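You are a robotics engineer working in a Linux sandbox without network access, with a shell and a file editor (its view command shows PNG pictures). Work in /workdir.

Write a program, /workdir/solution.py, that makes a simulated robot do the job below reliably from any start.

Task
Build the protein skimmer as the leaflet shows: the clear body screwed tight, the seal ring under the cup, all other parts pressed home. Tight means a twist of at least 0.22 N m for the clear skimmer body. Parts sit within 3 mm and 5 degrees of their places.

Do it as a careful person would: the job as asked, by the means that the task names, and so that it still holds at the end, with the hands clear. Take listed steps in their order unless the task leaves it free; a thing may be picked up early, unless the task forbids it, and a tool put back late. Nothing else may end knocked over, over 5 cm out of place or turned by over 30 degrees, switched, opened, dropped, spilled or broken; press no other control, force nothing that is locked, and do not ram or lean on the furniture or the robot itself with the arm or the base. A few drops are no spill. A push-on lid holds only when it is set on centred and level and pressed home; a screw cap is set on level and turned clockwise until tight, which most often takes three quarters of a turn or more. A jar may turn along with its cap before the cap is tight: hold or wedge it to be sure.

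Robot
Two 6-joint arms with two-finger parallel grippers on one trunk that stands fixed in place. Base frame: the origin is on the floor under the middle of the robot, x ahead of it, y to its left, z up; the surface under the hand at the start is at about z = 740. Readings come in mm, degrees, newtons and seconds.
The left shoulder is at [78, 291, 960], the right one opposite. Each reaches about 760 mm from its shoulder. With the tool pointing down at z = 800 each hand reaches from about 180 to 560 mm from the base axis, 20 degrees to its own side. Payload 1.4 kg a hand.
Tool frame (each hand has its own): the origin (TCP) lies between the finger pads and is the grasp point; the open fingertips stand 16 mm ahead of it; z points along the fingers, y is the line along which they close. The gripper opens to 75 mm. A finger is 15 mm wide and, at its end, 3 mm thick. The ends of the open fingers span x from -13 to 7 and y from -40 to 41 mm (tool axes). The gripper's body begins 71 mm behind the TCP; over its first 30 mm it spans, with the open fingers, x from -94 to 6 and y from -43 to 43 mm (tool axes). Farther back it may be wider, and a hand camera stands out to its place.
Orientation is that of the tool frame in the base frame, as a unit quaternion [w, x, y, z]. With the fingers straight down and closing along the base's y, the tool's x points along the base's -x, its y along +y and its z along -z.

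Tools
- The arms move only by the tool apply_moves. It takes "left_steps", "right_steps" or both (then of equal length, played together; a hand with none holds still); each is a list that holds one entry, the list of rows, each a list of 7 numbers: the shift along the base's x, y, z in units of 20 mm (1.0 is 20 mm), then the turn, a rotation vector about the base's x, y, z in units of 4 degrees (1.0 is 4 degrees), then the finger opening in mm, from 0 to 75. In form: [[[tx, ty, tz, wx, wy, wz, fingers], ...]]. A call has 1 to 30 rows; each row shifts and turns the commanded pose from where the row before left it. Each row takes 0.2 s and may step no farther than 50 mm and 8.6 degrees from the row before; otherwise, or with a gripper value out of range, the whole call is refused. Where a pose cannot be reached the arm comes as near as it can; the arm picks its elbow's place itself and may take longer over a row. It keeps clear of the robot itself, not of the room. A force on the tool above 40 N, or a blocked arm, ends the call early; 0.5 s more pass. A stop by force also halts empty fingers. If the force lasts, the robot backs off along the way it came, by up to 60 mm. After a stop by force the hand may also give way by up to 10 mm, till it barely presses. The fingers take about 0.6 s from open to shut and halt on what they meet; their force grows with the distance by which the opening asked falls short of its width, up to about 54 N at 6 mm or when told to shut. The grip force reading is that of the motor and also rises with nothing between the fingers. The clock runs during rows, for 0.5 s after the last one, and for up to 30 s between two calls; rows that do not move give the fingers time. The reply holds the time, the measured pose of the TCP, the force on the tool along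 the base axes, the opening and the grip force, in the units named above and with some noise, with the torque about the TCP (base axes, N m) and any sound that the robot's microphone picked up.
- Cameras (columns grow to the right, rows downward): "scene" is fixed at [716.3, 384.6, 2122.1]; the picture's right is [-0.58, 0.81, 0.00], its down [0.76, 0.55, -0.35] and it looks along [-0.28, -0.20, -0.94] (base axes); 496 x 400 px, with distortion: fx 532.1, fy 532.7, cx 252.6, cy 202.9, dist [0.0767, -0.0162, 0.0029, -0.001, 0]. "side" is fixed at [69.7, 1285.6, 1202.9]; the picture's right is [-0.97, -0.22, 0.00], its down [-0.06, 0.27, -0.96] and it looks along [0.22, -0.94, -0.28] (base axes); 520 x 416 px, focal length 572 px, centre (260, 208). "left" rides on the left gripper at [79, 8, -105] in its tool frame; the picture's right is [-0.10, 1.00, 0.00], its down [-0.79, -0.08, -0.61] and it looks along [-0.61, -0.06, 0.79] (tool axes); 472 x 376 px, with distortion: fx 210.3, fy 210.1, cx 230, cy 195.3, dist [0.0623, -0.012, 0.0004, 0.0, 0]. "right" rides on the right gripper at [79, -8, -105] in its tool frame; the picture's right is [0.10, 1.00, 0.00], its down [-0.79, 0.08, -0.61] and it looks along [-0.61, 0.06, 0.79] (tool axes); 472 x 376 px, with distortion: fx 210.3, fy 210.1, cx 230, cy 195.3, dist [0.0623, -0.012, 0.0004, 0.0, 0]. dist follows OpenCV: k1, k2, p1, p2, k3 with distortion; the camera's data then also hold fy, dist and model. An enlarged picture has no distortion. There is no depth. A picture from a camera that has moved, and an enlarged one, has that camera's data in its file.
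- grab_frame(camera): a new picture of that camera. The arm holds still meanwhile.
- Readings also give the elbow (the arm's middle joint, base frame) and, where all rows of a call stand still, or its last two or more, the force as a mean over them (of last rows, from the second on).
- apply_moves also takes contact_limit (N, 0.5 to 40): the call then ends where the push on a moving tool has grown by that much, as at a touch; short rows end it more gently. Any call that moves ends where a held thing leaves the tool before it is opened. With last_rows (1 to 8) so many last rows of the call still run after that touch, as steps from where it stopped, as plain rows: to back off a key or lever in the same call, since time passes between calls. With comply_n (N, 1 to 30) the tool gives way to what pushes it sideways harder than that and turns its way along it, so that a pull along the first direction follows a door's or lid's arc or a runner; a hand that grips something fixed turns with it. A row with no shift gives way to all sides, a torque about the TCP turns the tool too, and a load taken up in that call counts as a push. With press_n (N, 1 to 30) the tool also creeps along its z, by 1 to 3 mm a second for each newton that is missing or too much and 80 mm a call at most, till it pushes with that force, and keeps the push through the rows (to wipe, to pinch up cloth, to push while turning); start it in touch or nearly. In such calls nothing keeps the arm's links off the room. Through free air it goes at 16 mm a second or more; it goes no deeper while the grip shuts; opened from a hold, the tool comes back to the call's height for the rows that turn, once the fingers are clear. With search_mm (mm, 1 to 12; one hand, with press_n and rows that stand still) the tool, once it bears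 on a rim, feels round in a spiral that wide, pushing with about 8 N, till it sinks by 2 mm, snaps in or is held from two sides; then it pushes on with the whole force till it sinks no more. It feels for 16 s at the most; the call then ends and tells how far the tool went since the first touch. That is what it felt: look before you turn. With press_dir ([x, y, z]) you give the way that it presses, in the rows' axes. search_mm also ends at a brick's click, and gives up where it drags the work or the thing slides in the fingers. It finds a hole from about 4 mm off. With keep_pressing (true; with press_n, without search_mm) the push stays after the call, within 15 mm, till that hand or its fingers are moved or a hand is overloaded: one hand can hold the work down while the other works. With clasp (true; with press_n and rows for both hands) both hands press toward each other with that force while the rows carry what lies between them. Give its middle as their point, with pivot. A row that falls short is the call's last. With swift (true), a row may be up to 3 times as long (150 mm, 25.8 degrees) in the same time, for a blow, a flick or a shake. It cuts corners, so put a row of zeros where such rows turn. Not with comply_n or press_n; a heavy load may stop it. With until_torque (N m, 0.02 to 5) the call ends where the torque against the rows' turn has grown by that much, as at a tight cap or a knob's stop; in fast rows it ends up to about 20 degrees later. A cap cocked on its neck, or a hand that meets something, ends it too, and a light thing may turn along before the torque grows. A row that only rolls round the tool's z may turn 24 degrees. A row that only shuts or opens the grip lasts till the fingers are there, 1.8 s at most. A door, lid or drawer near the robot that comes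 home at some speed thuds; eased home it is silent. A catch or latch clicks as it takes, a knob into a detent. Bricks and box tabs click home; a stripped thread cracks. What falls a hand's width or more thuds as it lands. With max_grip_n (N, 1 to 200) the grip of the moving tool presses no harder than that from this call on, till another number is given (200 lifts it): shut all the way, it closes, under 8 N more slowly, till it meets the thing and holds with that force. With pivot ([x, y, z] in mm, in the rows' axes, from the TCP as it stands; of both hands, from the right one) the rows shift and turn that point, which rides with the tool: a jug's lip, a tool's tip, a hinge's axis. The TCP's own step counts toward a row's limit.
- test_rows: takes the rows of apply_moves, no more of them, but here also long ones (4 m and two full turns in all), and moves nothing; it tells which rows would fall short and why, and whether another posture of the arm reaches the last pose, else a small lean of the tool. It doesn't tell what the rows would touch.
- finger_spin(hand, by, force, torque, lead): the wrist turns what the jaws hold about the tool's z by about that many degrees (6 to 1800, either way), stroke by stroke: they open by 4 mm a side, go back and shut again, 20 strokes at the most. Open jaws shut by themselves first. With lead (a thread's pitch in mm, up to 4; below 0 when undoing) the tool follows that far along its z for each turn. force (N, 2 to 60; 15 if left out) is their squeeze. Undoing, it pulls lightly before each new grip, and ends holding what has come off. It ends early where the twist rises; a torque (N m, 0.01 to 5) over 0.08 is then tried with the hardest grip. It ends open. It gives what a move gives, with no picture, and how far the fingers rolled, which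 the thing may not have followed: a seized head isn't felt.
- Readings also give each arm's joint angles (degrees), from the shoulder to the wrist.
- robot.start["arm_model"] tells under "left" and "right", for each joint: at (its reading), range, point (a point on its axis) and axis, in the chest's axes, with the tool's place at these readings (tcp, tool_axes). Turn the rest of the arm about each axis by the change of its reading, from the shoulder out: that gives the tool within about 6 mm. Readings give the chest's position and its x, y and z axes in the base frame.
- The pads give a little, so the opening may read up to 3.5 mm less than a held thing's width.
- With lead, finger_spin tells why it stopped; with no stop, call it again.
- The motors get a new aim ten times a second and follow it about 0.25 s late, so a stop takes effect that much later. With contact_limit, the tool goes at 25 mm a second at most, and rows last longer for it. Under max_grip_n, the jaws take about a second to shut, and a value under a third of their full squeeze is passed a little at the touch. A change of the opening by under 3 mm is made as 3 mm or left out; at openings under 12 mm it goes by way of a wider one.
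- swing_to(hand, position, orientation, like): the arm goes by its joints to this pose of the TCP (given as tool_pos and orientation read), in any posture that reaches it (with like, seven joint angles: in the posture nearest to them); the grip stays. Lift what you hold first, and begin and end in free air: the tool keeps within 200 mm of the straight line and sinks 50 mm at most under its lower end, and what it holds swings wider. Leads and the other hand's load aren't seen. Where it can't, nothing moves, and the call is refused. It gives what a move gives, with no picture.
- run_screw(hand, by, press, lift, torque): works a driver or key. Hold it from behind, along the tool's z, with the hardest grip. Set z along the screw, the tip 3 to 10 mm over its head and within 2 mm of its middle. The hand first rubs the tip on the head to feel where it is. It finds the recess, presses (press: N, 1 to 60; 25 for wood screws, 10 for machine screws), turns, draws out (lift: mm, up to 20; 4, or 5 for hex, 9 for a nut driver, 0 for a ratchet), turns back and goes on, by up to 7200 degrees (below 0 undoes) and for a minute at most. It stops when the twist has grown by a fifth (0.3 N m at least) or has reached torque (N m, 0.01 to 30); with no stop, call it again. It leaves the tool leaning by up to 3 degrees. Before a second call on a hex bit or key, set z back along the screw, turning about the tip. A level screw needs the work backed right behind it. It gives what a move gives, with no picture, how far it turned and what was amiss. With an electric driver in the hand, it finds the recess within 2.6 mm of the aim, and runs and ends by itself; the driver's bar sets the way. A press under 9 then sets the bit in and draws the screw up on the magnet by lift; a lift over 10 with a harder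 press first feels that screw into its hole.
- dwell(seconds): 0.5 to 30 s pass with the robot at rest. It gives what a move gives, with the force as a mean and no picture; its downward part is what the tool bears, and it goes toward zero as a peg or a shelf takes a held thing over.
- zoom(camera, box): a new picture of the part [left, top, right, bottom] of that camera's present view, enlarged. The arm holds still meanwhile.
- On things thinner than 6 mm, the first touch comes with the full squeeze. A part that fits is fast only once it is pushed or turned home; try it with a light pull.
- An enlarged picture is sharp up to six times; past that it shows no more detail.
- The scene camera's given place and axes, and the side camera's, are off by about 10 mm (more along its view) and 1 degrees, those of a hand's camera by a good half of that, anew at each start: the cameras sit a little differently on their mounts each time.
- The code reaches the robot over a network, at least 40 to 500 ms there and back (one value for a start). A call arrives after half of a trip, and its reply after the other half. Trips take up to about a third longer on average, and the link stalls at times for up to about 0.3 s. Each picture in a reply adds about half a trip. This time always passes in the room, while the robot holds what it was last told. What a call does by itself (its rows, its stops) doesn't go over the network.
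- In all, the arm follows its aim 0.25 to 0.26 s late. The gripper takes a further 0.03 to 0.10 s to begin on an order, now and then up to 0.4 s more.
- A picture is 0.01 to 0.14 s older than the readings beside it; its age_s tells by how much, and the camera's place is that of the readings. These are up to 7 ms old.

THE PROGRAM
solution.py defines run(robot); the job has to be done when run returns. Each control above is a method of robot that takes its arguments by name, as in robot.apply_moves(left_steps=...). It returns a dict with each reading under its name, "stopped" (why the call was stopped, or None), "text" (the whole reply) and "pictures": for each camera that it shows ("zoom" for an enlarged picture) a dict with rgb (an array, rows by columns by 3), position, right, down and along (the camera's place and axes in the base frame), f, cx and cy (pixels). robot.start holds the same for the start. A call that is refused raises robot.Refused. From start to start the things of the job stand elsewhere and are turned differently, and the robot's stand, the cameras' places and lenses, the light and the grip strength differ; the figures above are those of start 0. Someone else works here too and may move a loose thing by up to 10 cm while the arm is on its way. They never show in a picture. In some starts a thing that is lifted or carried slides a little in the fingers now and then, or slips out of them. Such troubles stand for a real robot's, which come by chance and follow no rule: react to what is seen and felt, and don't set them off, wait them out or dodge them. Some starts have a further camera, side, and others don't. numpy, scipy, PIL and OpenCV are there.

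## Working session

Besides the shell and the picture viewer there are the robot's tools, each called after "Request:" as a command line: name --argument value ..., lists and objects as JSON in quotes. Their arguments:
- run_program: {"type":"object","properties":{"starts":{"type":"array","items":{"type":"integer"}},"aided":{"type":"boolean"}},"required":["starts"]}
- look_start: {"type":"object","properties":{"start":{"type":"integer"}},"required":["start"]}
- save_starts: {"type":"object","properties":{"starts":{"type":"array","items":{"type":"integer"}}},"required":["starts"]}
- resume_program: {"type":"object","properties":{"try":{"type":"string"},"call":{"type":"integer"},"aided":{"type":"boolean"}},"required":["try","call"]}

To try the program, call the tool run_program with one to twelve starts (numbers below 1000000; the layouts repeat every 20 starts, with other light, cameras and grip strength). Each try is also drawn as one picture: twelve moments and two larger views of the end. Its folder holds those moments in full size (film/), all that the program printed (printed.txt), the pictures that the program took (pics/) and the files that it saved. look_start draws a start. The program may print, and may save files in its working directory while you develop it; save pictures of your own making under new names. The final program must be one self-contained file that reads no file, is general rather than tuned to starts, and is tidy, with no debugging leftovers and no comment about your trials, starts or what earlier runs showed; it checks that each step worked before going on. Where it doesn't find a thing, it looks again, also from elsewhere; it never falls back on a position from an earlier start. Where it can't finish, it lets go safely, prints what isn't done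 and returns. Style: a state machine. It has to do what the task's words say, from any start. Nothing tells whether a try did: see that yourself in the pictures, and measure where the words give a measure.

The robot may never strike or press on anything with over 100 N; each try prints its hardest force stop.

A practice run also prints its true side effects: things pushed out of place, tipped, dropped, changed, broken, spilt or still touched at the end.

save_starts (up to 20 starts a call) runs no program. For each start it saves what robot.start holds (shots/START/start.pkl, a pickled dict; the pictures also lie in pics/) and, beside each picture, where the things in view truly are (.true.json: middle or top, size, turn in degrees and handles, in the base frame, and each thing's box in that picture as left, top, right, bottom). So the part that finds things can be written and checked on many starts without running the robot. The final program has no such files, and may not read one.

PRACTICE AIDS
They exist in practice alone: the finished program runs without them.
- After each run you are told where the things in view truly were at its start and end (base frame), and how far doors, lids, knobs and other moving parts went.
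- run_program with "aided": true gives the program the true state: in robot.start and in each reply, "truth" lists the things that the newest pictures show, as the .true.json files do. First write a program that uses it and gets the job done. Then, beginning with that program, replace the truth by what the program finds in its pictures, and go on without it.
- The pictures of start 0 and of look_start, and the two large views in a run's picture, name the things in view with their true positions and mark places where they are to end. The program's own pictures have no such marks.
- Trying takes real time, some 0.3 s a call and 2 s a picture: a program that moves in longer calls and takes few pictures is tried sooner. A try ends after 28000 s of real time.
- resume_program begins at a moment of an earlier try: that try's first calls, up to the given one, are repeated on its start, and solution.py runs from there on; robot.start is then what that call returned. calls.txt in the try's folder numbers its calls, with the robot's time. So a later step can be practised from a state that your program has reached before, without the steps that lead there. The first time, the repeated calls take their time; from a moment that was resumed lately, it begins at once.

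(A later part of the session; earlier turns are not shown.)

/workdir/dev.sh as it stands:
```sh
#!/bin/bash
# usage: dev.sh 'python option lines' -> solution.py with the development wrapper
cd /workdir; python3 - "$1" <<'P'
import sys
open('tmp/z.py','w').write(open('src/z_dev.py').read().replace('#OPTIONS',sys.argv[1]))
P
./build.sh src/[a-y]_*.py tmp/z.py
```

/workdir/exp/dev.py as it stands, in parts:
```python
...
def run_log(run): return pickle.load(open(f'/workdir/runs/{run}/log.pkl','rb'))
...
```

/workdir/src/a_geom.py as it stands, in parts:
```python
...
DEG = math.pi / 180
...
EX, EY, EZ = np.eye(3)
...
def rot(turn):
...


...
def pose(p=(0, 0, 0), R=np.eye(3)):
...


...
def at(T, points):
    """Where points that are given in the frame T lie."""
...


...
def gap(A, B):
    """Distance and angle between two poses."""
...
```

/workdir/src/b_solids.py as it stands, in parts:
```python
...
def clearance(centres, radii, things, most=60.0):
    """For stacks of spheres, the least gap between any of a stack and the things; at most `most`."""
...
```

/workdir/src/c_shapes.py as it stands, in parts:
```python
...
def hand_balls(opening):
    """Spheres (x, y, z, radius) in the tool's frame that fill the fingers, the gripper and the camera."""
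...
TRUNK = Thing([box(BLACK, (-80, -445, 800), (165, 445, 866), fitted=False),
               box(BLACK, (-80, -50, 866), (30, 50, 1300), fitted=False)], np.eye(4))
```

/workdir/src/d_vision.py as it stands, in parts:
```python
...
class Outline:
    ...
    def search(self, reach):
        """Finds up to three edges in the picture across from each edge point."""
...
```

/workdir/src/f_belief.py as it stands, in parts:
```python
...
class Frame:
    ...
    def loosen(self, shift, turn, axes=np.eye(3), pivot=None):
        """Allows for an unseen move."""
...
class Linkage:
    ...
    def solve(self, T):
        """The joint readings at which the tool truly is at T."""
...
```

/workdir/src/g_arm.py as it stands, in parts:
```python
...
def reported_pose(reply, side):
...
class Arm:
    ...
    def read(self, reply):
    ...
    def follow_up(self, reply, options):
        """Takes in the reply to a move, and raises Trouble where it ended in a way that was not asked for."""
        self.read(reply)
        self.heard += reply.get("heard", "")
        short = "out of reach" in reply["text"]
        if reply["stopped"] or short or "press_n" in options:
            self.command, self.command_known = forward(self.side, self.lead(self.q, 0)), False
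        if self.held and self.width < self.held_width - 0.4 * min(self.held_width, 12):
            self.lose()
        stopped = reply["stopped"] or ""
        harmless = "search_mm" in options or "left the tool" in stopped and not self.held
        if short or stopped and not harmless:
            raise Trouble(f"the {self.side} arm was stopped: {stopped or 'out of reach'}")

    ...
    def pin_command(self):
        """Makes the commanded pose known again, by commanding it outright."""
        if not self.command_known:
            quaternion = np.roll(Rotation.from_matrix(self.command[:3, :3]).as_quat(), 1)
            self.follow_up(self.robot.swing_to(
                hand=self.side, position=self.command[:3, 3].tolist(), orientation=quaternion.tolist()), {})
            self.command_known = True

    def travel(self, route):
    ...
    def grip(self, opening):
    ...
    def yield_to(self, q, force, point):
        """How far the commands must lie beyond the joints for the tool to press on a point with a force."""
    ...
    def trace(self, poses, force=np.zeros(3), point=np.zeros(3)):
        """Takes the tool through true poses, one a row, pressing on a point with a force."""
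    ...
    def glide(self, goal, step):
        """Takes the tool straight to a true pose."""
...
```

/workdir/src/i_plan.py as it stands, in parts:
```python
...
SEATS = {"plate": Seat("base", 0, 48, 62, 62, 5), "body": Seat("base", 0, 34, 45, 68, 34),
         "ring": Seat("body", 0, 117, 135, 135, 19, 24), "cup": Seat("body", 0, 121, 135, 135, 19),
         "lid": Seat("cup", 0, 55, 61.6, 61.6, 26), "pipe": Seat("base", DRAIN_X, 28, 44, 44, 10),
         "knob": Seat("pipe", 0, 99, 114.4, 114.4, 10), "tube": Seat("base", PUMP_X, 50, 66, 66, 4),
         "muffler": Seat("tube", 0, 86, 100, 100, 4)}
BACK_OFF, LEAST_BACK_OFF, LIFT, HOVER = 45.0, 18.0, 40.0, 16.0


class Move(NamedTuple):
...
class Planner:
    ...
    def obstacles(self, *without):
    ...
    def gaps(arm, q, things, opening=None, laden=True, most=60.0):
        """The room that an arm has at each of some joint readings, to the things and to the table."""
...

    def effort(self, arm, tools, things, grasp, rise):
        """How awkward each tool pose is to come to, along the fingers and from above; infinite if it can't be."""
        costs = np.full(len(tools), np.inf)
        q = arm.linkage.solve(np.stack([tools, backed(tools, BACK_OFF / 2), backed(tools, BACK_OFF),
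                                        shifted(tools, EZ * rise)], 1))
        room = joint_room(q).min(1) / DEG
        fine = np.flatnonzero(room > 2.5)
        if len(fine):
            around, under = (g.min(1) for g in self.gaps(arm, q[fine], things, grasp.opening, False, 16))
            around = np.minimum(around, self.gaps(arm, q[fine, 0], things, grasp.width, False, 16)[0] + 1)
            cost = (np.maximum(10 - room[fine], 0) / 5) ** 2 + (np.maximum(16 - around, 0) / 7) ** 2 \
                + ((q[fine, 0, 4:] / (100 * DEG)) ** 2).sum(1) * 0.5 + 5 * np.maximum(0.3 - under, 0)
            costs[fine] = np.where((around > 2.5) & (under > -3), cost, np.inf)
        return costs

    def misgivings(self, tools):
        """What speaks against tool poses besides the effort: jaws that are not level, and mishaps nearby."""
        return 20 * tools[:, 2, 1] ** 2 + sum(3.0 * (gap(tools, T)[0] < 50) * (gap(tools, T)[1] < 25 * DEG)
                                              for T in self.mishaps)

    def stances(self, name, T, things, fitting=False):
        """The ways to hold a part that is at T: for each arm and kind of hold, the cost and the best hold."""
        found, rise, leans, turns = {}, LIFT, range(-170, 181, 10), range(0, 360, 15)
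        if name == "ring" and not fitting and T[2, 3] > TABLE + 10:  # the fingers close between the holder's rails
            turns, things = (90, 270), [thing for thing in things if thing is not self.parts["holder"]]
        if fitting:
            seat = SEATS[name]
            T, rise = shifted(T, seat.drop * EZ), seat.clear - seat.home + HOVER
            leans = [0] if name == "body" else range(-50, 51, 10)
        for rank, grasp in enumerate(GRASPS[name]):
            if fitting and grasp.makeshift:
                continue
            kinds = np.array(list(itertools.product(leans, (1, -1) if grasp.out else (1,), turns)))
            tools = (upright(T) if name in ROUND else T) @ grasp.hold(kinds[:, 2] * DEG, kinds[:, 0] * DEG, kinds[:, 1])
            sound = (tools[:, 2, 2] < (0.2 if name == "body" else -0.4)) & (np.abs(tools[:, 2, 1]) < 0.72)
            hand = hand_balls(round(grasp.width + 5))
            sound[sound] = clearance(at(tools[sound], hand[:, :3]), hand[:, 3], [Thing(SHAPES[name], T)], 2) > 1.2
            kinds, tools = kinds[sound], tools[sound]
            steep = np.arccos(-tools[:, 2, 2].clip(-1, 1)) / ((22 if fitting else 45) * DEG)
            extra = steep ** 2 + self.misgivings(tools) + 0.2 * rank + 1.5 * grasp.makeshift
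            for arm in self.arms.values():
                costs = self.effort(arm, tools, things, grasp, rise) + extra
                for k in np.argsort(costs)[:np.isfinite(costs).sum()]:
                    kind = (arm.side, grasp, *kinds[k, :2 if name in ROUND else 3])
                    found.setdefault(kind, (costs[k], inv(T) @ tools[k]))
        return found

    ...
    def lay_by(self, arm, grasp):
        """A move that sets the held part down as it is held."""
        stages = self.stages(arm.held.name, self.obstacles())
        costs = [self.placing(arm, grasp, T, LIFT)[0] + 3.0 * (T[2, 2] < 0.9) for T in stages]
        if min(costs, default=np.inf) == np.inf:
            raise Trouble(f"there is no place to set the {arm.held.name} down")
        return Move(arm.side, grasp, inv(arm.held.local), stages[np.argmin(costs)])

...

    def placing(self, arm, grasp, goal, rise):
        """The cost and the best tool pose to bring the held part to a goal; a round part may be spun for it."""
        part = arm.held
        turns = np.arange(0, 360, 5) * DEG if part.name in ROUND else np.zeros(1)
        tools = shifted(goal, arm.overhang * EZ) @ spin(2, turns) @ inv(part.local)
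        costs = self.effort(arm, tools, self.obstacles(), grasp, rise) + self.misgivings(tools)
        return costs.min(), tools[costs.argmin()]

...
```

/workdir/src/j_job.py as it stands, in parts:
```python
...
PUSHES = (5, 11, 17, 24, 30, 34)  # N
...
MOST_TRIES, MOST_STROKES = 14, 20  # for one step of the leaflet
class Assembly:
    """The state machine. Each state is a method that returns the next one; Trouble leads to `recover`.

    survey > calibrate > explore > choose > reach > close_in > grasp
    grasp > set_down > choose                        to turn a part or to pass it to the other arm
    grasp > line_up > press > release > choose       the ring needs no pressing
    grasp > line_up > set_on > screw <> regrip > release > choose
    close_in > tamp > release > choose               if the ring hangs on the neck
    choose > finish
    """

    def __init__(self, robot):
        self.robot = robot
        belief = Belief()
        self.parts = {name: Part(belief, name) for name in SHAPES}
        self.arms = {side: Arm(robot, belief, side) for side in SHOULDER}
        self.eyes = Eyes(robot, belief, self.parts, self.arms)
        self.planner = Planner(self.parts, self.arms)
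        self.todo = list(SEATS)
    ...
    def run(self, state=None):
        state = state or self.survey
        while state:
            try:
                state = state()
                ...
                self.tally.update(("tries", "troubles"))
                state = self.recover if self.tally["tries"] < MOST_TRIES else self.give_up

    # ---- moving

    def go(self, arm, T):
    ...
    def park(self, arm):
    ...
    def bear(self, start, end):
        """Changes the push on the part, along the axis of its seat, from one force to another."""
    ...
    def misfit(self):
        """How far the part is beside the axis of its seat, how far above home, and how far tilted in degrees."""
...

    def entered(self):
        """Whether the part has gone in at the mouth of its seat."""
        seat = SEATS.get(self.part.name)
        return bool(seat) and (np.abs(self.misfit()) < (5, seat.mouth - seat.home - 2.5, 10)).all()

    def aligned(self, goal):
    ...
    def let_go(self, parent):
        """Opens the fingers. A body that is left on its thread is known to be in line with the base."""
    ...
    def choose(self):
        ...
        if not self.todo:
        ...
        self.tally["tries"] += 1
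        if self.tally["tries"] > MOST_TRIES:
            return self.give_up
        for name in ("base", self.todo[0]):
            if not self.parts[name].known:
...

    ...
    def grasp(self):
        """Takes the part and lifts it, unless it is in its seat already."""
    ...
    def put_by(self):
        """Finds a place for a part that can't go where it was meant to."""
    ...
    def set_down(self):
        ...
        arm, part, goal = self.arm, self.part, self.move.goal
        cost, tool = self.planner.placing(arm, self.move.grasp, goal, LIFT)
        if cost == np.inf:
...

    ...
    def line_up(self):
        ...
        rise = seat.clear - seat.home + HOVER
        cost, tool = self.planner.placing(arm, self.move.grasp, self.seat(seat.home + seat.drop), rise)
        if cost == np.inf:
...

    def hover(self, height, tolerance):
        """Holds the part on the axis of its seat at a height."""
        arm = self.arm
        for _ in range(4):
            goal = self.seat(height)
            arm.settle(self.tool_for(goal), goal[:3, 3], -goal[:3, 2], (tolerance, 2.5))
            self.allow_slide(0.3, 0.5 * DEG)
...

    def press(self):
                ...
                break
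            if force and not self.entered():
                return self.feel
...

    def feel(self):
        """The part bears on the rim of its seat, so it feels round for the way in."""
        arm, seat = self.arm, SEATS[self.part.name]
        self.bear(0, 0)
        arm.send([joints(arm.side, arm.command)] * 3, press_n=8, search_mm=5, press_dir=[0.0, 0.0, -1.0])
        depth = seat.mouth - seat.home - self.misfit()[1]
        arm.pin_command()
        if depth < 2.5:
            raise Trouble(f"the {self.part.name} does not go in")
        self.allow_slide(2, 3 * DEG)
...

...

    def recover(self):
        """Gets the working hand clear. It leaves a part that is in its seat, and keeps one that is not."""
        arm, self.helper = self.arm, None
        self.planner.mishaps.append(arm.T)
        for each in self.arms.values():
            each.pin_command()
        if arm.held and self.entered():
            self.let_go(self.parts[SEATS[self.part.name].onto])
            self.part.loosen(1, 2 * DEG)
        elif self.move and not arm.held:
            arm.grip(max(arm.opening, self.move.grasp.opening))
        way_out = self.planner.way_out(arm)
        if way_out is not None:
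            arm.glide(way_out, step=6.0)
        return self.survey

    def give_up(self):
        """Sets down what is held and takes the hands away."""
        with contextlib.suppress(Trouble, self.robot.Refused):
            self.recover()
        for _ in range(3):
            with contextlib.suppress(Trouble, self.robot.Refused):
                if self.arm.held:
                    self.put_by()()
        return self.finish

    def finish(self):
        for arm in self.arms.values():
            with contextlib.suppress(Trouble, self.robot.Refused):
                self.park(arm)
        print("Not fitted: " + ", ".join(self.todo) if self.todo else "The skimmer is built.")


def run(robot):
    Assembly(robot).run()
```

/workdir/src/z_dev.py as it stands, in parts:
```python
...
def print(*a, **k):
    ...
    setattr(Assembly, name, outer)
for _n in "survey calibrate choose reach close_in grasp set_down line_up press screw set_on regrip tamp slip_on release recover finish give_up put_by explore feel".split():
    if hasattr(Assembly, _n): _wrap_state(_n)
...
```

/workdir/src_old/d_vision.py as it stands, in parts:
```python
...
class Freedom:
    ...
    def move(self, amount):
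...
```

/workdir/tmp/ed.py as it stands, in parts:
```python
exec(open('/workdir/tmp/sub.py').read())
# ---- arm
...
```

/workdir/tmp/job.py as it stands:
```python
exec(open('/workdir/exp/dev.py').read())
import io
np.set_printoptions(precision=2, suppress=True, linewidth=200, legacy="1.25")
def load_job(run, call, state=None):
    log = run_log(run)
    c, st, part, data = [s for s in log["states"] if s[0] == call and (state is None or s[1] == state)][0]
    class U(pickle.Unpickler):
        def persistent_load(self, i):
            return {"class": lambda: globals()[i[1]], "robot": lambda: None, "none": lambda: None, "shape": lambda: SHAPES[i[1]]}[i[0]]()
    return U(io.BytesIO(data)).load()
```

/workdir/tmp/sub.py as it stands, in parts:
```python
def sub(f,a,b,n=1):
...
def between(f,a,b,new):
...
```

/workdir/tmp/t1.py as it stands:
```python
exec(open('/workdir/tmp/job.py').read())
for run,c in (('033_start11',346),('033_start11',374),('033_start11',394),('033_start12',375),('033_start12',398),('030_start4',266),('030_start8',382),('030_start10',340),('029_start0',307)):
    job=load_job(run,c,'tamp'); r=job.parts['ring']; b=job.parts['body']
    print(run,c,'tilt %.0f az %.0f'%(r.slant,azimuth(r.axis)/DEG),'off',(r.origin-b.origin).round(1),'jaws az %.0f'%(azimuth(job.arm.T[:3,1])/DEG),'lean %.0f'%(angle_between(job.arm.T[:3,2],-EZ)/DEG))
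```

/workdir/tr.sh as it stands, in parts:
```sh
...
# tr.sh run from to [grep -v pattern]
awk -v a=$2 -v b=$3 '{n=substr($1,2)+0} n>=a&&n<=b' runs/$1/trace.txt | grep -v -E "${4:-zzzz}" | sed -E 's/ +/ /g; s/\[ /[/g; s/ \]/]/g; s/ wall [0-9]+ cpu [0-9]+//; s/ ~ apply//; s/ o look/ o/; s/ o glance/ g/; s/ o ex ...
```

```bash
cd /workdir && export OMP_NUM_THREADS=1 && grep -l "would meet the robot" runs/*/trace.txt; cat > tmp/chk2.py <<'P'
exec(open('/workdir/tmp/job.py').read())
for run,c0,c1 in (('037_start36',385,390),('037_start36',413,418),('037_start36',442,447)):
    log=run_log(run); job=load_job(run,c0,'press'); arm=job.arm; T=arm.command.copy()
    print(run,c0,arm.side,'z',arm.T[:3,2],'x',arm.T[:3,0])
    for c in log['calls']:
        if c0<c[0]<=c1:
            for r in c[2][arm.side+'_steps'][0]:
                T=pose(T[:3,3]+np.array(r[:3])*20,rot(np.array(r[3:6])*4*DEG)@T[:3,:3])
                hb=hand_balls(19); P=at(T,hb[:,:3]); d=np.array([clearance(P[k:k+1],hb[k:k+1,3],[TRUNK],200) for k in range(len(P))])
                if c[0]>c0+1: print(c[0],T[:3,3],'gap %.0f'%d.min(),hb[d.argmin()], 'tilt %.0f'%(gap(T,reported_pose(c[3],arm.side))[1]/DEG))
            Tr=reported_pose(c[3],arm.side); print('    read gap %.0f'%clearance(at(Tr,hb[:,:3]),hb[:,3],[TRUNK],200),[l[-60:] for l in c[3]['text'].split('\n') if 'out of reach' in l])
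P
python3 tmp/chk2.py
```

```text
runs/023_start14/trace.txt
runs/036_start29/trace.txt
runs/037_start36/trace.txt
037_start36 385 left z [ 0.16  0.04 -0.99] x [0.96 0.22 0.16]
    read gap 28 []
387 [242.62  90.89 873.09] gap 24 [-40.75 -17.75 -32.     8.25] tilt 1
387 [238.16  93.35 868.06] gap 20 [-40.75 -17.75 -32.     8.25] tilt 3
    read gap 27 []
388 [234.54  95.35 863.46] gap 16 [-40.75 -17.75 -32.     8.25] tilt 4
388 [230.88  97.43 859.65] gap 13 [-40.75 -17.75 -32.     8.25] tilt 5
388 [227.18  99.56 855.93] gap 11 [-40.75 -17.75 -32.     8.25] tilt 6
    read gap 26 []
389 [225.72 103.03 851.42] gap 7 [-40.75 -17.75 -32.     8.25] tilt 7
389 [221.92 105.21 847.9 ] gap 5 [-40.75 -17.75 -32.     8.25] tilt 8
389 [218.09 107.44 844.48] gap 2 [-40.75 -17.75 -32.     8.25] tilt 9
    read gap 27 []
390 [211.3  109.17 839.91] gap -2 [-40.75 -17.75 -32.     8.25] tilt 10
390 [206.77 111.95 836.2 ] gap -4 [-40.75 -17.75 -32.     8.25] tilt 12
390 [202.19 114.78 832.64] gap -7 [-40.75 -17.75 -32.     8.25] tilt 13
    read gap 24 ["ould meet the robot's body; short by 4.0 mm and 1.0 degrees)"]
037_start36 413 right z [ 0.17 -0.05 -0.98] x [ 0.94 -0.29  0.18]
    read gap 31 []
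415 [247.36  98.41 870.87] gap 26 [-40.75  17.75 -32.     8.25] tilt 2
415 [243.49  95.91 862.44] gap 23 [-40.75  17.75 -32.     8.25] tilt 4
    read gap 31 []
416 [242.08  92.76 852.  ] gap 15 [-52.5  21.  -47.   11.5] tilt 4
416 [238.88  90.47 845.43] gap 10 [-52.5  21.  -47.   11.5] tilt 5
416 [235.63  88.07 838.97] gap 4 [-52.5  21.  -47.   11.5] tilt 7
    read gap 30 []
417 [233.2   88.64 842.21] gap 8 [-52.5  21.  -47.   11.5] tilt 7
417 [229.92  86.2  835.87] gap 3 [-52.5  21.  -47.   11.5] tilt 8
417 [226.6   83.66 829.63] gap -2 [-52.5  21.  -47.   11.5] tilt 9
    read gap 29 []
418 [222.58  80.35 821.99] gap -9 [-52.5  21.  -47.   11.5] tilt 10
418 [218.6   77.11 814.99] gap -13 [-52.5  21.  -47.   11.5] tilt 12
418 [214.57  73.75 808.14] gap -16 [-52.5  21.  -47.   11.5] tilt 13
    read gap 29 ["ould meet the robot's body; short by 9.0 mm and 1.0 degrees)"]
037_start36 442 left z [-0.05 -0.16 -0.99] x [-0.27 -0.95  0.17]
    read gap 61 []
444 [252.79  95.63 866.79] gap 58 [ -5.9  22.  -62.   12.5] tilt 1
444 [250.57 100.38 861.73] gap 56 [ -5.9  22.  -62.   12.5] tilt 3
    read gap 61 []
445 [248.72 104.24 857.11] gap 54 [-36.  30. -83.  17.] tilt 4
445 [246.84 108.15 853.28] gap 51 [-36.  30. -83.  17.] tilt 5
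445 [244.91 112.09 849.55] gap 48 [-36.  30. -83.  17.] tilt 6
    read gap 61 []
446 [242.84 116.14 845.06] gap 46 [-36.  30. -83.  17.] tilt 7
446 [240.81 120.18 841.54] gap 43 [-10.  30. -83.  17.] tilt 9
446 [238.75 124.25 838.12] gap 40 [-10.  30. -83.  17.] tilt 10
    read gap 60 []
447 [236.13 129.15 833.7 ] gap 36 [-10.  30. -83.  17.] tilt 10
447 [233.61 134.01 830.  ] gap 33 [-10.  30. -83.  17.] tilt 12
447 [231.04 138.91 826.44] gap 31 [-10.  30. -83.  17.] tilt 13
    read gap 58 []
```

```bash
cd /workdir && for r in 037_start33 037_start32; do echo $r; grep -E "== (screw|regrip|release body|set_on)" -B1 runs/$r/trace.txt | grep -v "^--" | sed -E 's/ +/ /g; s/ wall [0-9]+ cpu [0-9]+//; s/\.0+\b//g' | paste - - | cut -c1-170; done; cat > tmp/snaps.py <<'P'
import re,sys,glob,collections
out=collections.defaultdict(list)
for f in sorted(glob.glob('runs/03[67]_start*/trace.txt')):
    part=None;n=0
    for l in open(f):
        m=re.search(r'== (\w+) (\w*)',l)
        if m: st,part=m.groups(); n=0
        elif ' ~ ' in l:
            n+=1
            if 'snap' in l: out[part].append((st[0] if st!='press' else '')+str([0,5,11,17,24,30,34,-1,-1,-1][min(n-1,9)]))
for k,v in out.items(): print(k,sorted(collections.Counter(v).items()))
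P
python3 tmp/snaps.py
```

```text
037_start33
[169] truth [329, 40, 854] 0 39 [787, 922] base [329, 41, 773] 90 0	[169] == set_on body right [ 0.65 13.23 0.22]
[173] truth [329, 41, 846] 0 39 [779, 914] base [329, 41, 773] 90 0	[173] == screw body right [0.12 5.1 0.13]
[175] truth [329, 41, 846] 0 39 [779, 914] base [329, 41, 773] 90 0	[175] == regrip body right [0.31 4.68 0.23]
[182] truth [329, 41, 846] 0 39 [779, 914] base [329, 41, 773] 90 0	[182] == screw body right [0.18 4.96 0.09]
[186] truth [329, 41, 846] 0 -22 [778, 913] base [329, 41, 773] 90 0	[186] == regrip body right [1.13 4.28 0.2 ]
[193] truth [329, 41, 846] 0 -23 [778, 913] base [329, 41, 773] 90 0	[193] == screw body right [0.44 4.37 0.07]
[197] truth [329, 41, 845] 0 -80 [778, 913] base [329, 41, 773] 90 0	[197] == regrip body right [1. 3.82 0.15]
[204] truth [329, 41, 845] 0 -80 [778, 913] base [329, 41, 773] 90 0	[204] == screw body right [0.41 4.09 0.18]
[208] truth [329, 41, 845] 0 -142 [777, 912] base [329, 41, 773] 90 0	[208] == regrip body right [0.89 3.39 0.06]
[213] truth [329, 41, 845] 0 -142 [777, 912] base [329, 41, 773] 89 0	[213] == screw body right [0.45 3.53 0.11]
[217] truth [329, 41, 844] 0 157 [777, 912] base [329, 41, 773] 89 0	[217] == regrip body right [1.09 2.74 0.44]
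[224] truth [329, 41, 844] 0 157 [777, 912] base [329, 41, 773] 89 0	[224] == screw body right [0.17 3.04 0.06]
[228] truth [329, 41, 844] 0 96 [776, 911] base [329, 41, 773] 89 0	[228] == regrip body right [1.27 2.16 0.39]
[234] truth [329, 41, 844] 0 96 [776, 911] base [329, 41, 773] 89 0	[234] == screw body right [0.42 2.65 0.14]
[238] truth [329, 41, 843] 0 33 [776, 911] base [329, 41, 773] 89 0	[238] == regrip body right [0.87 2.35 0.06]
[243] truth [329, 41, 843] 0 33 [776, 911] base [329, 41, 773] 89 0	[243] == screw body right [0.57 2.04 0.21]
[258] truth [329, 41, 843] 0 -29 [775, 910] base [329, 41, 773] 89 0	[258] == regrip body right [0.82 1.04 0.31]
[263] truth [329, 41, 843] 0 -29 [775, 910] base [329, 41, 773] 89 0	[263] == screw body right [0.68 1.52 0.1 ]
[286] truth [329, 41, 842] 0 -91 [775, 910] base [329, 41, 773] 89 0	[286] == regrip body right [1.34 1.46 0.39]
[291] truth [329, 41, 842] 0 -91 [775, 910] base [329, 41, 773] 89 0	[291] == screw body right [0.11 0.97 0.12]
[309] truth [329, 41, 842] 0 -136 [774, 909] base [329, 41, 773] 89 0	[309] == release body right [ 1.46 -0.31 0.19]
037_start32
[241] truth [440, 96, 854] 0 141 [786, 922] base [440, 96, 773] -104 0	[241] == set_on body left [ 0.55 12.8 0.02]
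[245] truth [440, 96, 846] 0 141 [779, 914] base [440, 96, 773] -104 0	[245] == screw body left [0.32 5.01 0.23]
[248] truth [440, 96, 846] 0 137 [779, 914] base [440, 96, 773] -104 0	[248] == regrip body left [2.5 5.67 0.42]
[254] truth [440, 96, 846] 0 137 [779, 914] base [440, 96, 773] -104 0	[254] == screw body left [1.93 5.36 0.34]
[258] truth [440, 96, 845] 0 59 [778, 913] base [440, 96, 773] -104 0	[258] == regrip body left [2.71 5.15 0.53]
[263] truth [440, 96, 845] 0 59 [778, 913] base [440, 96, 773] -104 0	[263] == screw body left [1.79 4.45 0.24]
[267] truth [440, 96, 845] 0 -19 [777, 912] base [440, 96, 773] -104 0	[267] == regrip body left [2.41 3.49 0.26]
[272] truth [440, 96, 845] 0 -19 [777, 912] base [440, 96, 773] -104 0	[272] == screw body left [1.76 3.74 0.14]
[276] truth [440, 96, 844] 0 -104 [777, 912] base [440, 96, 773] -104 0	[276] == regrip body left [1.3 3.22 0.35]
[281] truth [440, 96, 844] 0 -104 [777, 912] base [440, 96, 773] -104 0	[281] == screw body left [1.13 2.94 0.04]
[285] truth [440, 96, 843] 0 174 [776, 911] base [440, 96, 773] -104 0	[285] == regrip body left [2.89 2.22 0.46]
[290] truth [440, 96, 843] 0 174 [776, 911] base [440, 96, 773] -104 0	[290] == screw body left [1.88 2.27 0.16]
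[304] truth [440, 96, 843] 0 90 [775, 910] base [440, 96, 773] -104 0	[304] == regrip body left [1.93 1.4 0.22]
[309] truth [440, 96, 843] 0 90 [775, 910] base [440, 96, 773] -104 0	[309] == screw body left [1.86 1.53 0.34]
[339] truth [440, 96, 842] 0 5 [774, 909] base [440, 96, 773] -104 0	[339] == regrip body left [2.14 0.74 0.16]
[344] truth [440, 95, 842] 0 6 [774, 910] base [440, 95, 773] -104 0	[344] == screw body left [1.39 0.85 0.2 ]
[361] truth [440, 95, 842] 0 -36 [774, 909] base [440, 95, 773] -104 0	[361] == release body left [ 0.62 -0.33 0.25]
plate [('11', 1), ('17', 13), ('24', 10)]
cup [('11', 3), ('17', 10), ('24', 8)]
lid [('11', 8), ('17', 7), ('24', 5), ('5', 1)]
pipe [('17', 8), ('24', 12), ('30', 1)]
knob [('11', 2), ('17', 9), ('24', 7), ('5', 1)]
tube [('11', 10), ('17', 3), ('5', 6)]
muffler [('11', 2), ('17', 12), ('24', 5)]
```

```bash
cd /workdir && cat tmp/sub.py && cat > tmp/e1.py <<'P'
exec(open('/workdir/tmp/sub.py').read())
G,I,J='g_arm','i_plan','j_job'
sub(G,'''        """Makes the commanded pose known again, by commanding it outright."""
        if not self.command_known:
            quaternion = np.roll(Rotation.from_matrix(self.command[:3, :3]).as_quat(), 1)
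            self.follow_up(self.robot.swing_to(
                hand=self.side, position=self.command[:3, 3].tolist(), orientation=quaternion.tolist()), {})
            self.command_known = True
''','''        """Makes the commanded pose known again, by commanding it outright; if that is refused, it can wait."""
        if not self.command_known:
            quaternion = np.roll(Rotation.from_matrix(self.command[:3, :3]).as_quat(), 1)
            with contextlib.suppress(self.robot.Refused):
                self.follow_up(self.robot.swing_to(
                    hand=self.side, position=self.command[:3, 3].tolist(), orientation=quaternion.tolist()), {})
                self.command_known = True
''')
sub(I,'''    def misgivings(self, tools):''','''    def press_cost(self, arm, tools):
        """A firm push takes a command far beyond the tool, and that too has to keep clear of the trunk."""
        q = arm.linkage.solve(tools)
        room = self.gaps(arm, q + arm.yield_to(q, -FIRM_PUSH * EZ, tools[:, None, :3, 3]), [TRUNK], 30, False, 10)[0]
        return (np.maximum(10 - room, 0) / 8) ** 2

    def misgivings(self, tools):''')
sub(I,'''                costs = self.effort(arm, tools, things, grasp, rise) + extra
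''','''                costs = self.effort(arm, tools, things, grasp, rise, fitting) + extra
''')
sub(I,'''    def effort(self, arm, tools, things, grasp, rise):''','''    def effort(self, arm, tools, things, grasp, rise, fitting=False):''')
sub(I,'''            costs[fine] = np.where((around > 2.5)''','''            if fitting:
                cost += self.press_cost(arm, tools[fine])
            costs[fine] = np.where((around > 2.5)''')
sub(I,'''    def placing(self, arm, grasp, goal, rise):''','''    def placing(self, arm, grasp, goal, rise=LIFT, fitting=False):''')
sub(I,'''self.obstacles(), grasp, rise) + self.misgivings''','''self.obstacles(), grasp, rise, fitting) + self.misgivings''')
sub(I,'''self.placing(arm, grasp, T, LIFT)[0]''','''self.placing(arm, grasp, T)[0]''')
sub(I,'''45.0, 18.0, 40.0, 16.0
''','''45.0, 18.0, 40.0, 16.0
FIRM_PUSH = 27.0  # N
''')
sub(J,'''self.planner.placing(arm, self.move.grasp, goal, LIFT)''','''self.planner.placing(arm, self.move.grasp, goal)''')
sub(J,'''self.seat(seat.home + seat.drop), rise)''','''self.seat(seat.home + seat.drop), rise, fitting=True)''')
sub(J,'''                state = self.recover if self.tally["tries"] < MOST_TRIES else self.give_up
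''','''                state = self.recover
            if self.tally["tries"] > MOST_TRIES:
                state = self.give_up
''')
sub(J,'''        if self.tally["tries"] > MOST_TRIES:
            return self.give_up
''','')
sub(J,'''    def entered(self):
        """Whether the part has gone in at the mouth of its seat."""
        seat = SEATS.get(self.part.name)
        return bool(seat) and (np.abs(self.misfit()) < (5, seat.mouth - seat.home - 2.5, 10)).all()
''','''    def past_mouth(self):
        seat = SEATS[self.part.name]
        return self.misfit()[1] < seat.mouth - seat.home - 2.5

    def entered(self):
        """Whether the part has gone in at the mouth of its seat."""
        return self.part.name in SEATS and self.past_mouth() and (np.abs(self.misfit()) < (5, 16, 10)).all()
''')
sub(J,'''            if force and not self.entered():''','''            if force == PUSHES[0] and not self.past_mouth():''')
sub(J,'''        arm, seat = self.arm, SEATS[self.part.name]
        self.bear(0, 0)
''','''        arm = self.arm
        self.tally["tries"] += 1
        self.bear(0, 0)
''')
sub(J,'''        depth = seat.mouth - seat.home - self.misfit()[1]
        arm.pin_command()
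        if depth < 2.5:
''','''        sunk = self.past_mouth()
        arm.pin_command()
        if not sunk:
''')
sub(J,'''        arm, self.helper = self.arm, None
        self.planner.mishaps.append(arm.T)
        for each in self.arms.values():
            each.pin_command()
        if arm.held and self.entered():
''','''        arm, self.helper = self.arm, None
        self.planner.mishaps.append(arm.T)
        for each in self.arms.values():
            each.pin_command()
        if arm.held and "snap" in arm.heard and self.part.name != "body":
            return self.release
        if arm.held and self.entered():
''')
P
python3 tmp/e1.py; grep -n "def give_up" -A 22 src/j_job.py
```

```text
def sub(f,a,b,n=1):
    f='/workdir/src/'+f if '/' not in f else f
    s=open(f).read(); assert s.count(a)>=1,(f,a); open(f,'w').write(s.replace(a,b) if n==0 else s.replace(a,b,n))
def between(f,a,b,new):
    f='/workdir/src/'+f
    s=open(f).read(); i=s.index(a); j=s.index(b,i+1) if b else len(s); open(f,'w').write(s[:i]+new+s[j:])
531:    def give_up(self):
532-        """Sets down what is held and takes the hands away."""
533-        with contextlib.suppress(Trouble, self.robot.Refused):
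534-            self.recover()
535-        for _ in range(3):
536-            with contextlib.suppress(Trouble, self.robot.Refused):
537-                if self.arm.held:
538-                    self.put_by()()
539-        return self.finish
540-
541-    def finish(self):
542-        for arm in self.arms.values():
543-            with contextlib.suppress(Trouble, self.robot.Refused):
544-                self.park(arm)
545-        print("Not fitted: " + ", ".join(self.todo) if self.todo else "The skimmer is built.")
546-
547-
548-def run(robot):
549-    Assembly(robot).run()Traceback (most recent call last):
  File "/workdir/tmp/e1.py", line 3, in <module>
    sub(G,'''        """Makes the commanded pose known again, by commanding it outright."""
    ~~~^^^^^^^^^^^^^^^^^^^^^^^^^^^^^^^^^^^^^^^^^^^^^^^^^^^^^^^^^^^^^^^^^^^^^^^^^^^^^^^^^^^^
            if not self.command_known:
            ^^^^^^^^^^^^^^^^^^^^^^^^^^
    ...<10 lines>...
                    self.command_known = True
                    ^^^^^^^^^^^^^^^^^^^^^^^^^
    ''')
    ^^^^
  File "<string>", line 3, in sub
FileNotFoundError: [Errno 2] No such file or directory: '/workdir/src/g_arm'
```

```bash
cd /workdir && sed -i "s/G,I,J='g_arm','i_plan','j_job'/G,I,J='g_arm.py','i_plan.py','j_job.py'/" tmp/e1.py && python3 tmp/e1.py && cat > tmp/e2.py <<'P'
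exec(open('/workdir/tmp/sub.py').read())
J='j_job.py'
sub(J,'''        while state:
''','''        while state != self.finish:
''')
sub(J,'''                state = self.give_up
''','''                state = self.give_up()
        self.finish()
''')
between(J,'    def recover(self):','def run(robot):','''    def recover(self):
        """After any trouble. A part that has snapped in all the same only has to be let go."""
        self.helper = None
        self.planner.mishaps.append(self.arm.T)
        for arm in self.arms.values():
            arm.pin_command()
        if self.arm.held and self.entered() and "snap" in self.arm.heard:
            return self.release
        return self.get_clear

    def get_clear(self):
        """Takes the working hand away. It leaves a part that is in its seat, and keeps one that is not."""
        arm = self.arm
        if arm.held and self.entered():
            self.let_go(self.parts[SEATS[self.part.name].onto])
            self.part.loosen(1, 2 * DEG)
        elif self.move and not arm.held:
            arm.grip(max(arm.opening, self.move.grasp.opening))
        way_out = self.planner.way_out(arm)
        if way_out is not None:
            arm.glide(way_out, step=6.0)
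        return self.survey

    def give_up(self):
        """Gets the working hand clear, and sets down what it holds."""
        for state in (self.recover, self.get_clear):
            with contextlib.suppress(Exception):
                state()
        for _ in range(3):
            with contextlib.suppress(Exception):
                if self.arm.held:
                    self.put_by()()
        return self.finish

    def finish(self):
        for arm in self.arms.values():
            with contextlib.suppress(Exception):
                self.park(arm)
        print("Not fitted: " + ", ".join(self.todo) if self.todo else "The skimmer is built.")


''')
sub(J,'''    choose > finish
''','''    choose > finish
    recover > get_clear > survey                     and after too many tries: give_up > finish
''')
sub('z_dev.py','recover finish','recover get_clear finish')
P
python3 tmp/e2.py; export OMP_NUM_THREADS=1; (timeout 560 python3 tmp/plan.py 0 1 2 3 4 5 6 7 8 9 > tmp/p0.txt 2>&1 &  timeout 560 python3 tmp/plan.py 10 11 12 13 14 15 16 17 18 19 > tmp/p1.txt 2>&1; wait); cat tmp/p0.txt tmp/p1.txt
```

```text
0 15s edge 144 cost 20 5s plate:[5]L0 body:[11]L70>L0 ring:[5]R10 cup:[3]R10 lid:[4]R20 pipe:[4]L10 knob:[6]L0 tube:[3]R0 muffler:[15]R90>R40
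1 15s edge 248 cost 26 R0->(360,-20,119) 5s plate:[6]L20 body:[10]R70>R0 ring:[5]R10 cup:[3]R10 lid:[5]R20 pipe:[5]L10 knob:[8]L30 tube:[3]R0 muffler:[11]L40>L20
2 19s edge 184 cost 22 5s plate:[5]L0 body:[17]L120>L60>L0 ring:[5]R10 cup:[3]R10 lid:[5]R20 pipe:[4]L10 knob:[6]L0 tube:[5]R20 muffler:[13]R50>R10
3 17s edge 228 cost 24 L0->(345,80,0) 5s plate:[5]L0 body:[9]L60>L0 ring:[6]R20 cup:[4]R20 lid:[5]R20 pipe:[4]L10 knob:[6]L10 tube:[4]R0 muffler:[15]R80>R40>L0
4 12s edge 316 cost 31 R0->(390,-80,90) 4s plate:[6]R0 body:[9]R60>R0 ring:[6]R20 cup:[7]R40 lid:[8]R40 pipe:[4]L10 knob:[6]L10 tube:[4]R10 muffler:[14]R50
5 14s edge 188 cost 25 L0->(330,120,119) 6s plate:[5]L0 body:[10]L70>L0 ring:[6]R20 cup:[5]R20 lid:[4]L10 pipe:[4]L10 knob:[6]L0 tube:[4]R10 muffler:[9]R40
6 13s edge 212 cost 22 5s plate:[5]L0 body:[10]L80>L0 ring:[7]R20 cup:[4]R20 lid:[5]R20 pipe:[4]L10 knob:[6]L10 tube:[4]R10 muffler:[9]R40>R0
7 17s edge 256 cost 26 R10->(330,-140,90) 5s plate:[6]R0 body:[15]L110>L60>R0 ring:[4]R0 cup:[3]R10 lid:[4]R10 pipe:[7]L40 knob:[7]R0 tube:[3]R0 muffler:[10]R40
8 13s edge 188 cost 24 R0->(360,-20,45) 6s plate:[5]L0 body:[10]L50>L0 ring:[5]R10 cup:[4]R20 lid:[4]R20 pipe:[4]L10 knob:[6]L10 tube:[4]R10 muffler:[8]R40
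9 18s edge 160 cost 25 5s plate:[5]L0 body:[16]L110>R60>R0 ring:[5]R0 cup:[3]R10 lid:[4]R20 pipe:[7]L30 knob:[10]R10 tube:[3]R0 muffler:[12]R50>R0
10 17s edge 156 cost 23 L0->(300,-60,75) 6s plate:[7]R20 body:[9]L70>R0 ring:[5]R0 cup:[3]R10 lid:[5]R20 pipe:[3]L10 knob:[6]L0 tube:[3]R10 muffler:[15]R90>R40
11 15s edge 248 cost 26 L0->(315,40,90) 5s plate:[5]L0 body:[10]L70>L0 ring:[5]R10 cup:[4]R10 lid:[6]R30 pipe:[4]L10 knob:[8]L30 tube:[4]R0 muffler:[9]R40
12 21s edge 264 cost 47 L0m37->(465,100,-105) 4s plate:[5]L0 body:[19]L100>L60>L0 ring:[5]L10 cup:[7]R40 lid:[8]R0>L20 pipe:[8]L40>L10 knob:[6]L10 tube:[6]L30 muffler:[17]R100>L40
13 13s edge 240 cost 22 L0->(315,-60,90) 5s plate:[6]L20 body:[9]R50>R0 ring:[5]R0 cup:[4]R20 lid:[4]R10 pipe:[3]L10 knob:[6]L0 tube:[3]R0 muffler:[10]R50
14 12s edge 216 cost 18 5s plate:[6]L0 body:[9]L60>R0 ring:[5]R0 cup:[3]R10 lid:[4]R10 pipe:[4]L10 knob:[6]R0 tube:[3]R0 muffler:[8]R40
15 16s edge 276 cost 27 R0->(345,-80,90) 5s plate:[6]L0 body:[9]R70>R0 ring:[8]R30 cup:[3]R10 lid:[4]R10 pipe:[4]L10 knob:[6]R0 tube:[7]R30 muffler:[16]R100>R40
16 14s edge 196 cost 23 L0->(315,100,75) 6s plate:[6]L0 body:[9]L50>L0 ring:[6]R10 cup:[4]R20 lid:[5]R20 pipe:[3]L10 knob:[6]L0 tube:[4]R10 muffler:[9]R40
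17 22s edge 204 cost 27 L0->(360,-40,119) 5s plate:[5]L0 body:[22]L100m102>L60>R0 ring:[6]R20 cup:[3]R10 lid:[4]L20 pipe:[4]L10 knob:[6]R0 tube:[4]R0 muffler:[15]R90>R40
18 15s edge 300 cost 36 L10->(450,100,105) 4s plate:[5]L0 body:[10]L60>L0 ring:[8]R30 cup:[7]R40 lid:[4]L20 pipe:[4]L10 knob:[8]L30 tube:[5]R20 muffler:[15]R90>L40
19 18s edge 300 cost 42 L10->(375,-40,90) 4s plate:[6]L0 body:[26]L130m78>R60>R0 ring:[11]R40 cup:[3]R10 lid:[4]L20 pipe:[4]L10 knob:[10]L40 tube:[6]R30 muffler:[15]R90>R40
```

```bash
cd /workdir && ./dev.sh '' && cp -r src tmp/src_038 && wc -l solution.py
```

```text
2603 solution.py
```

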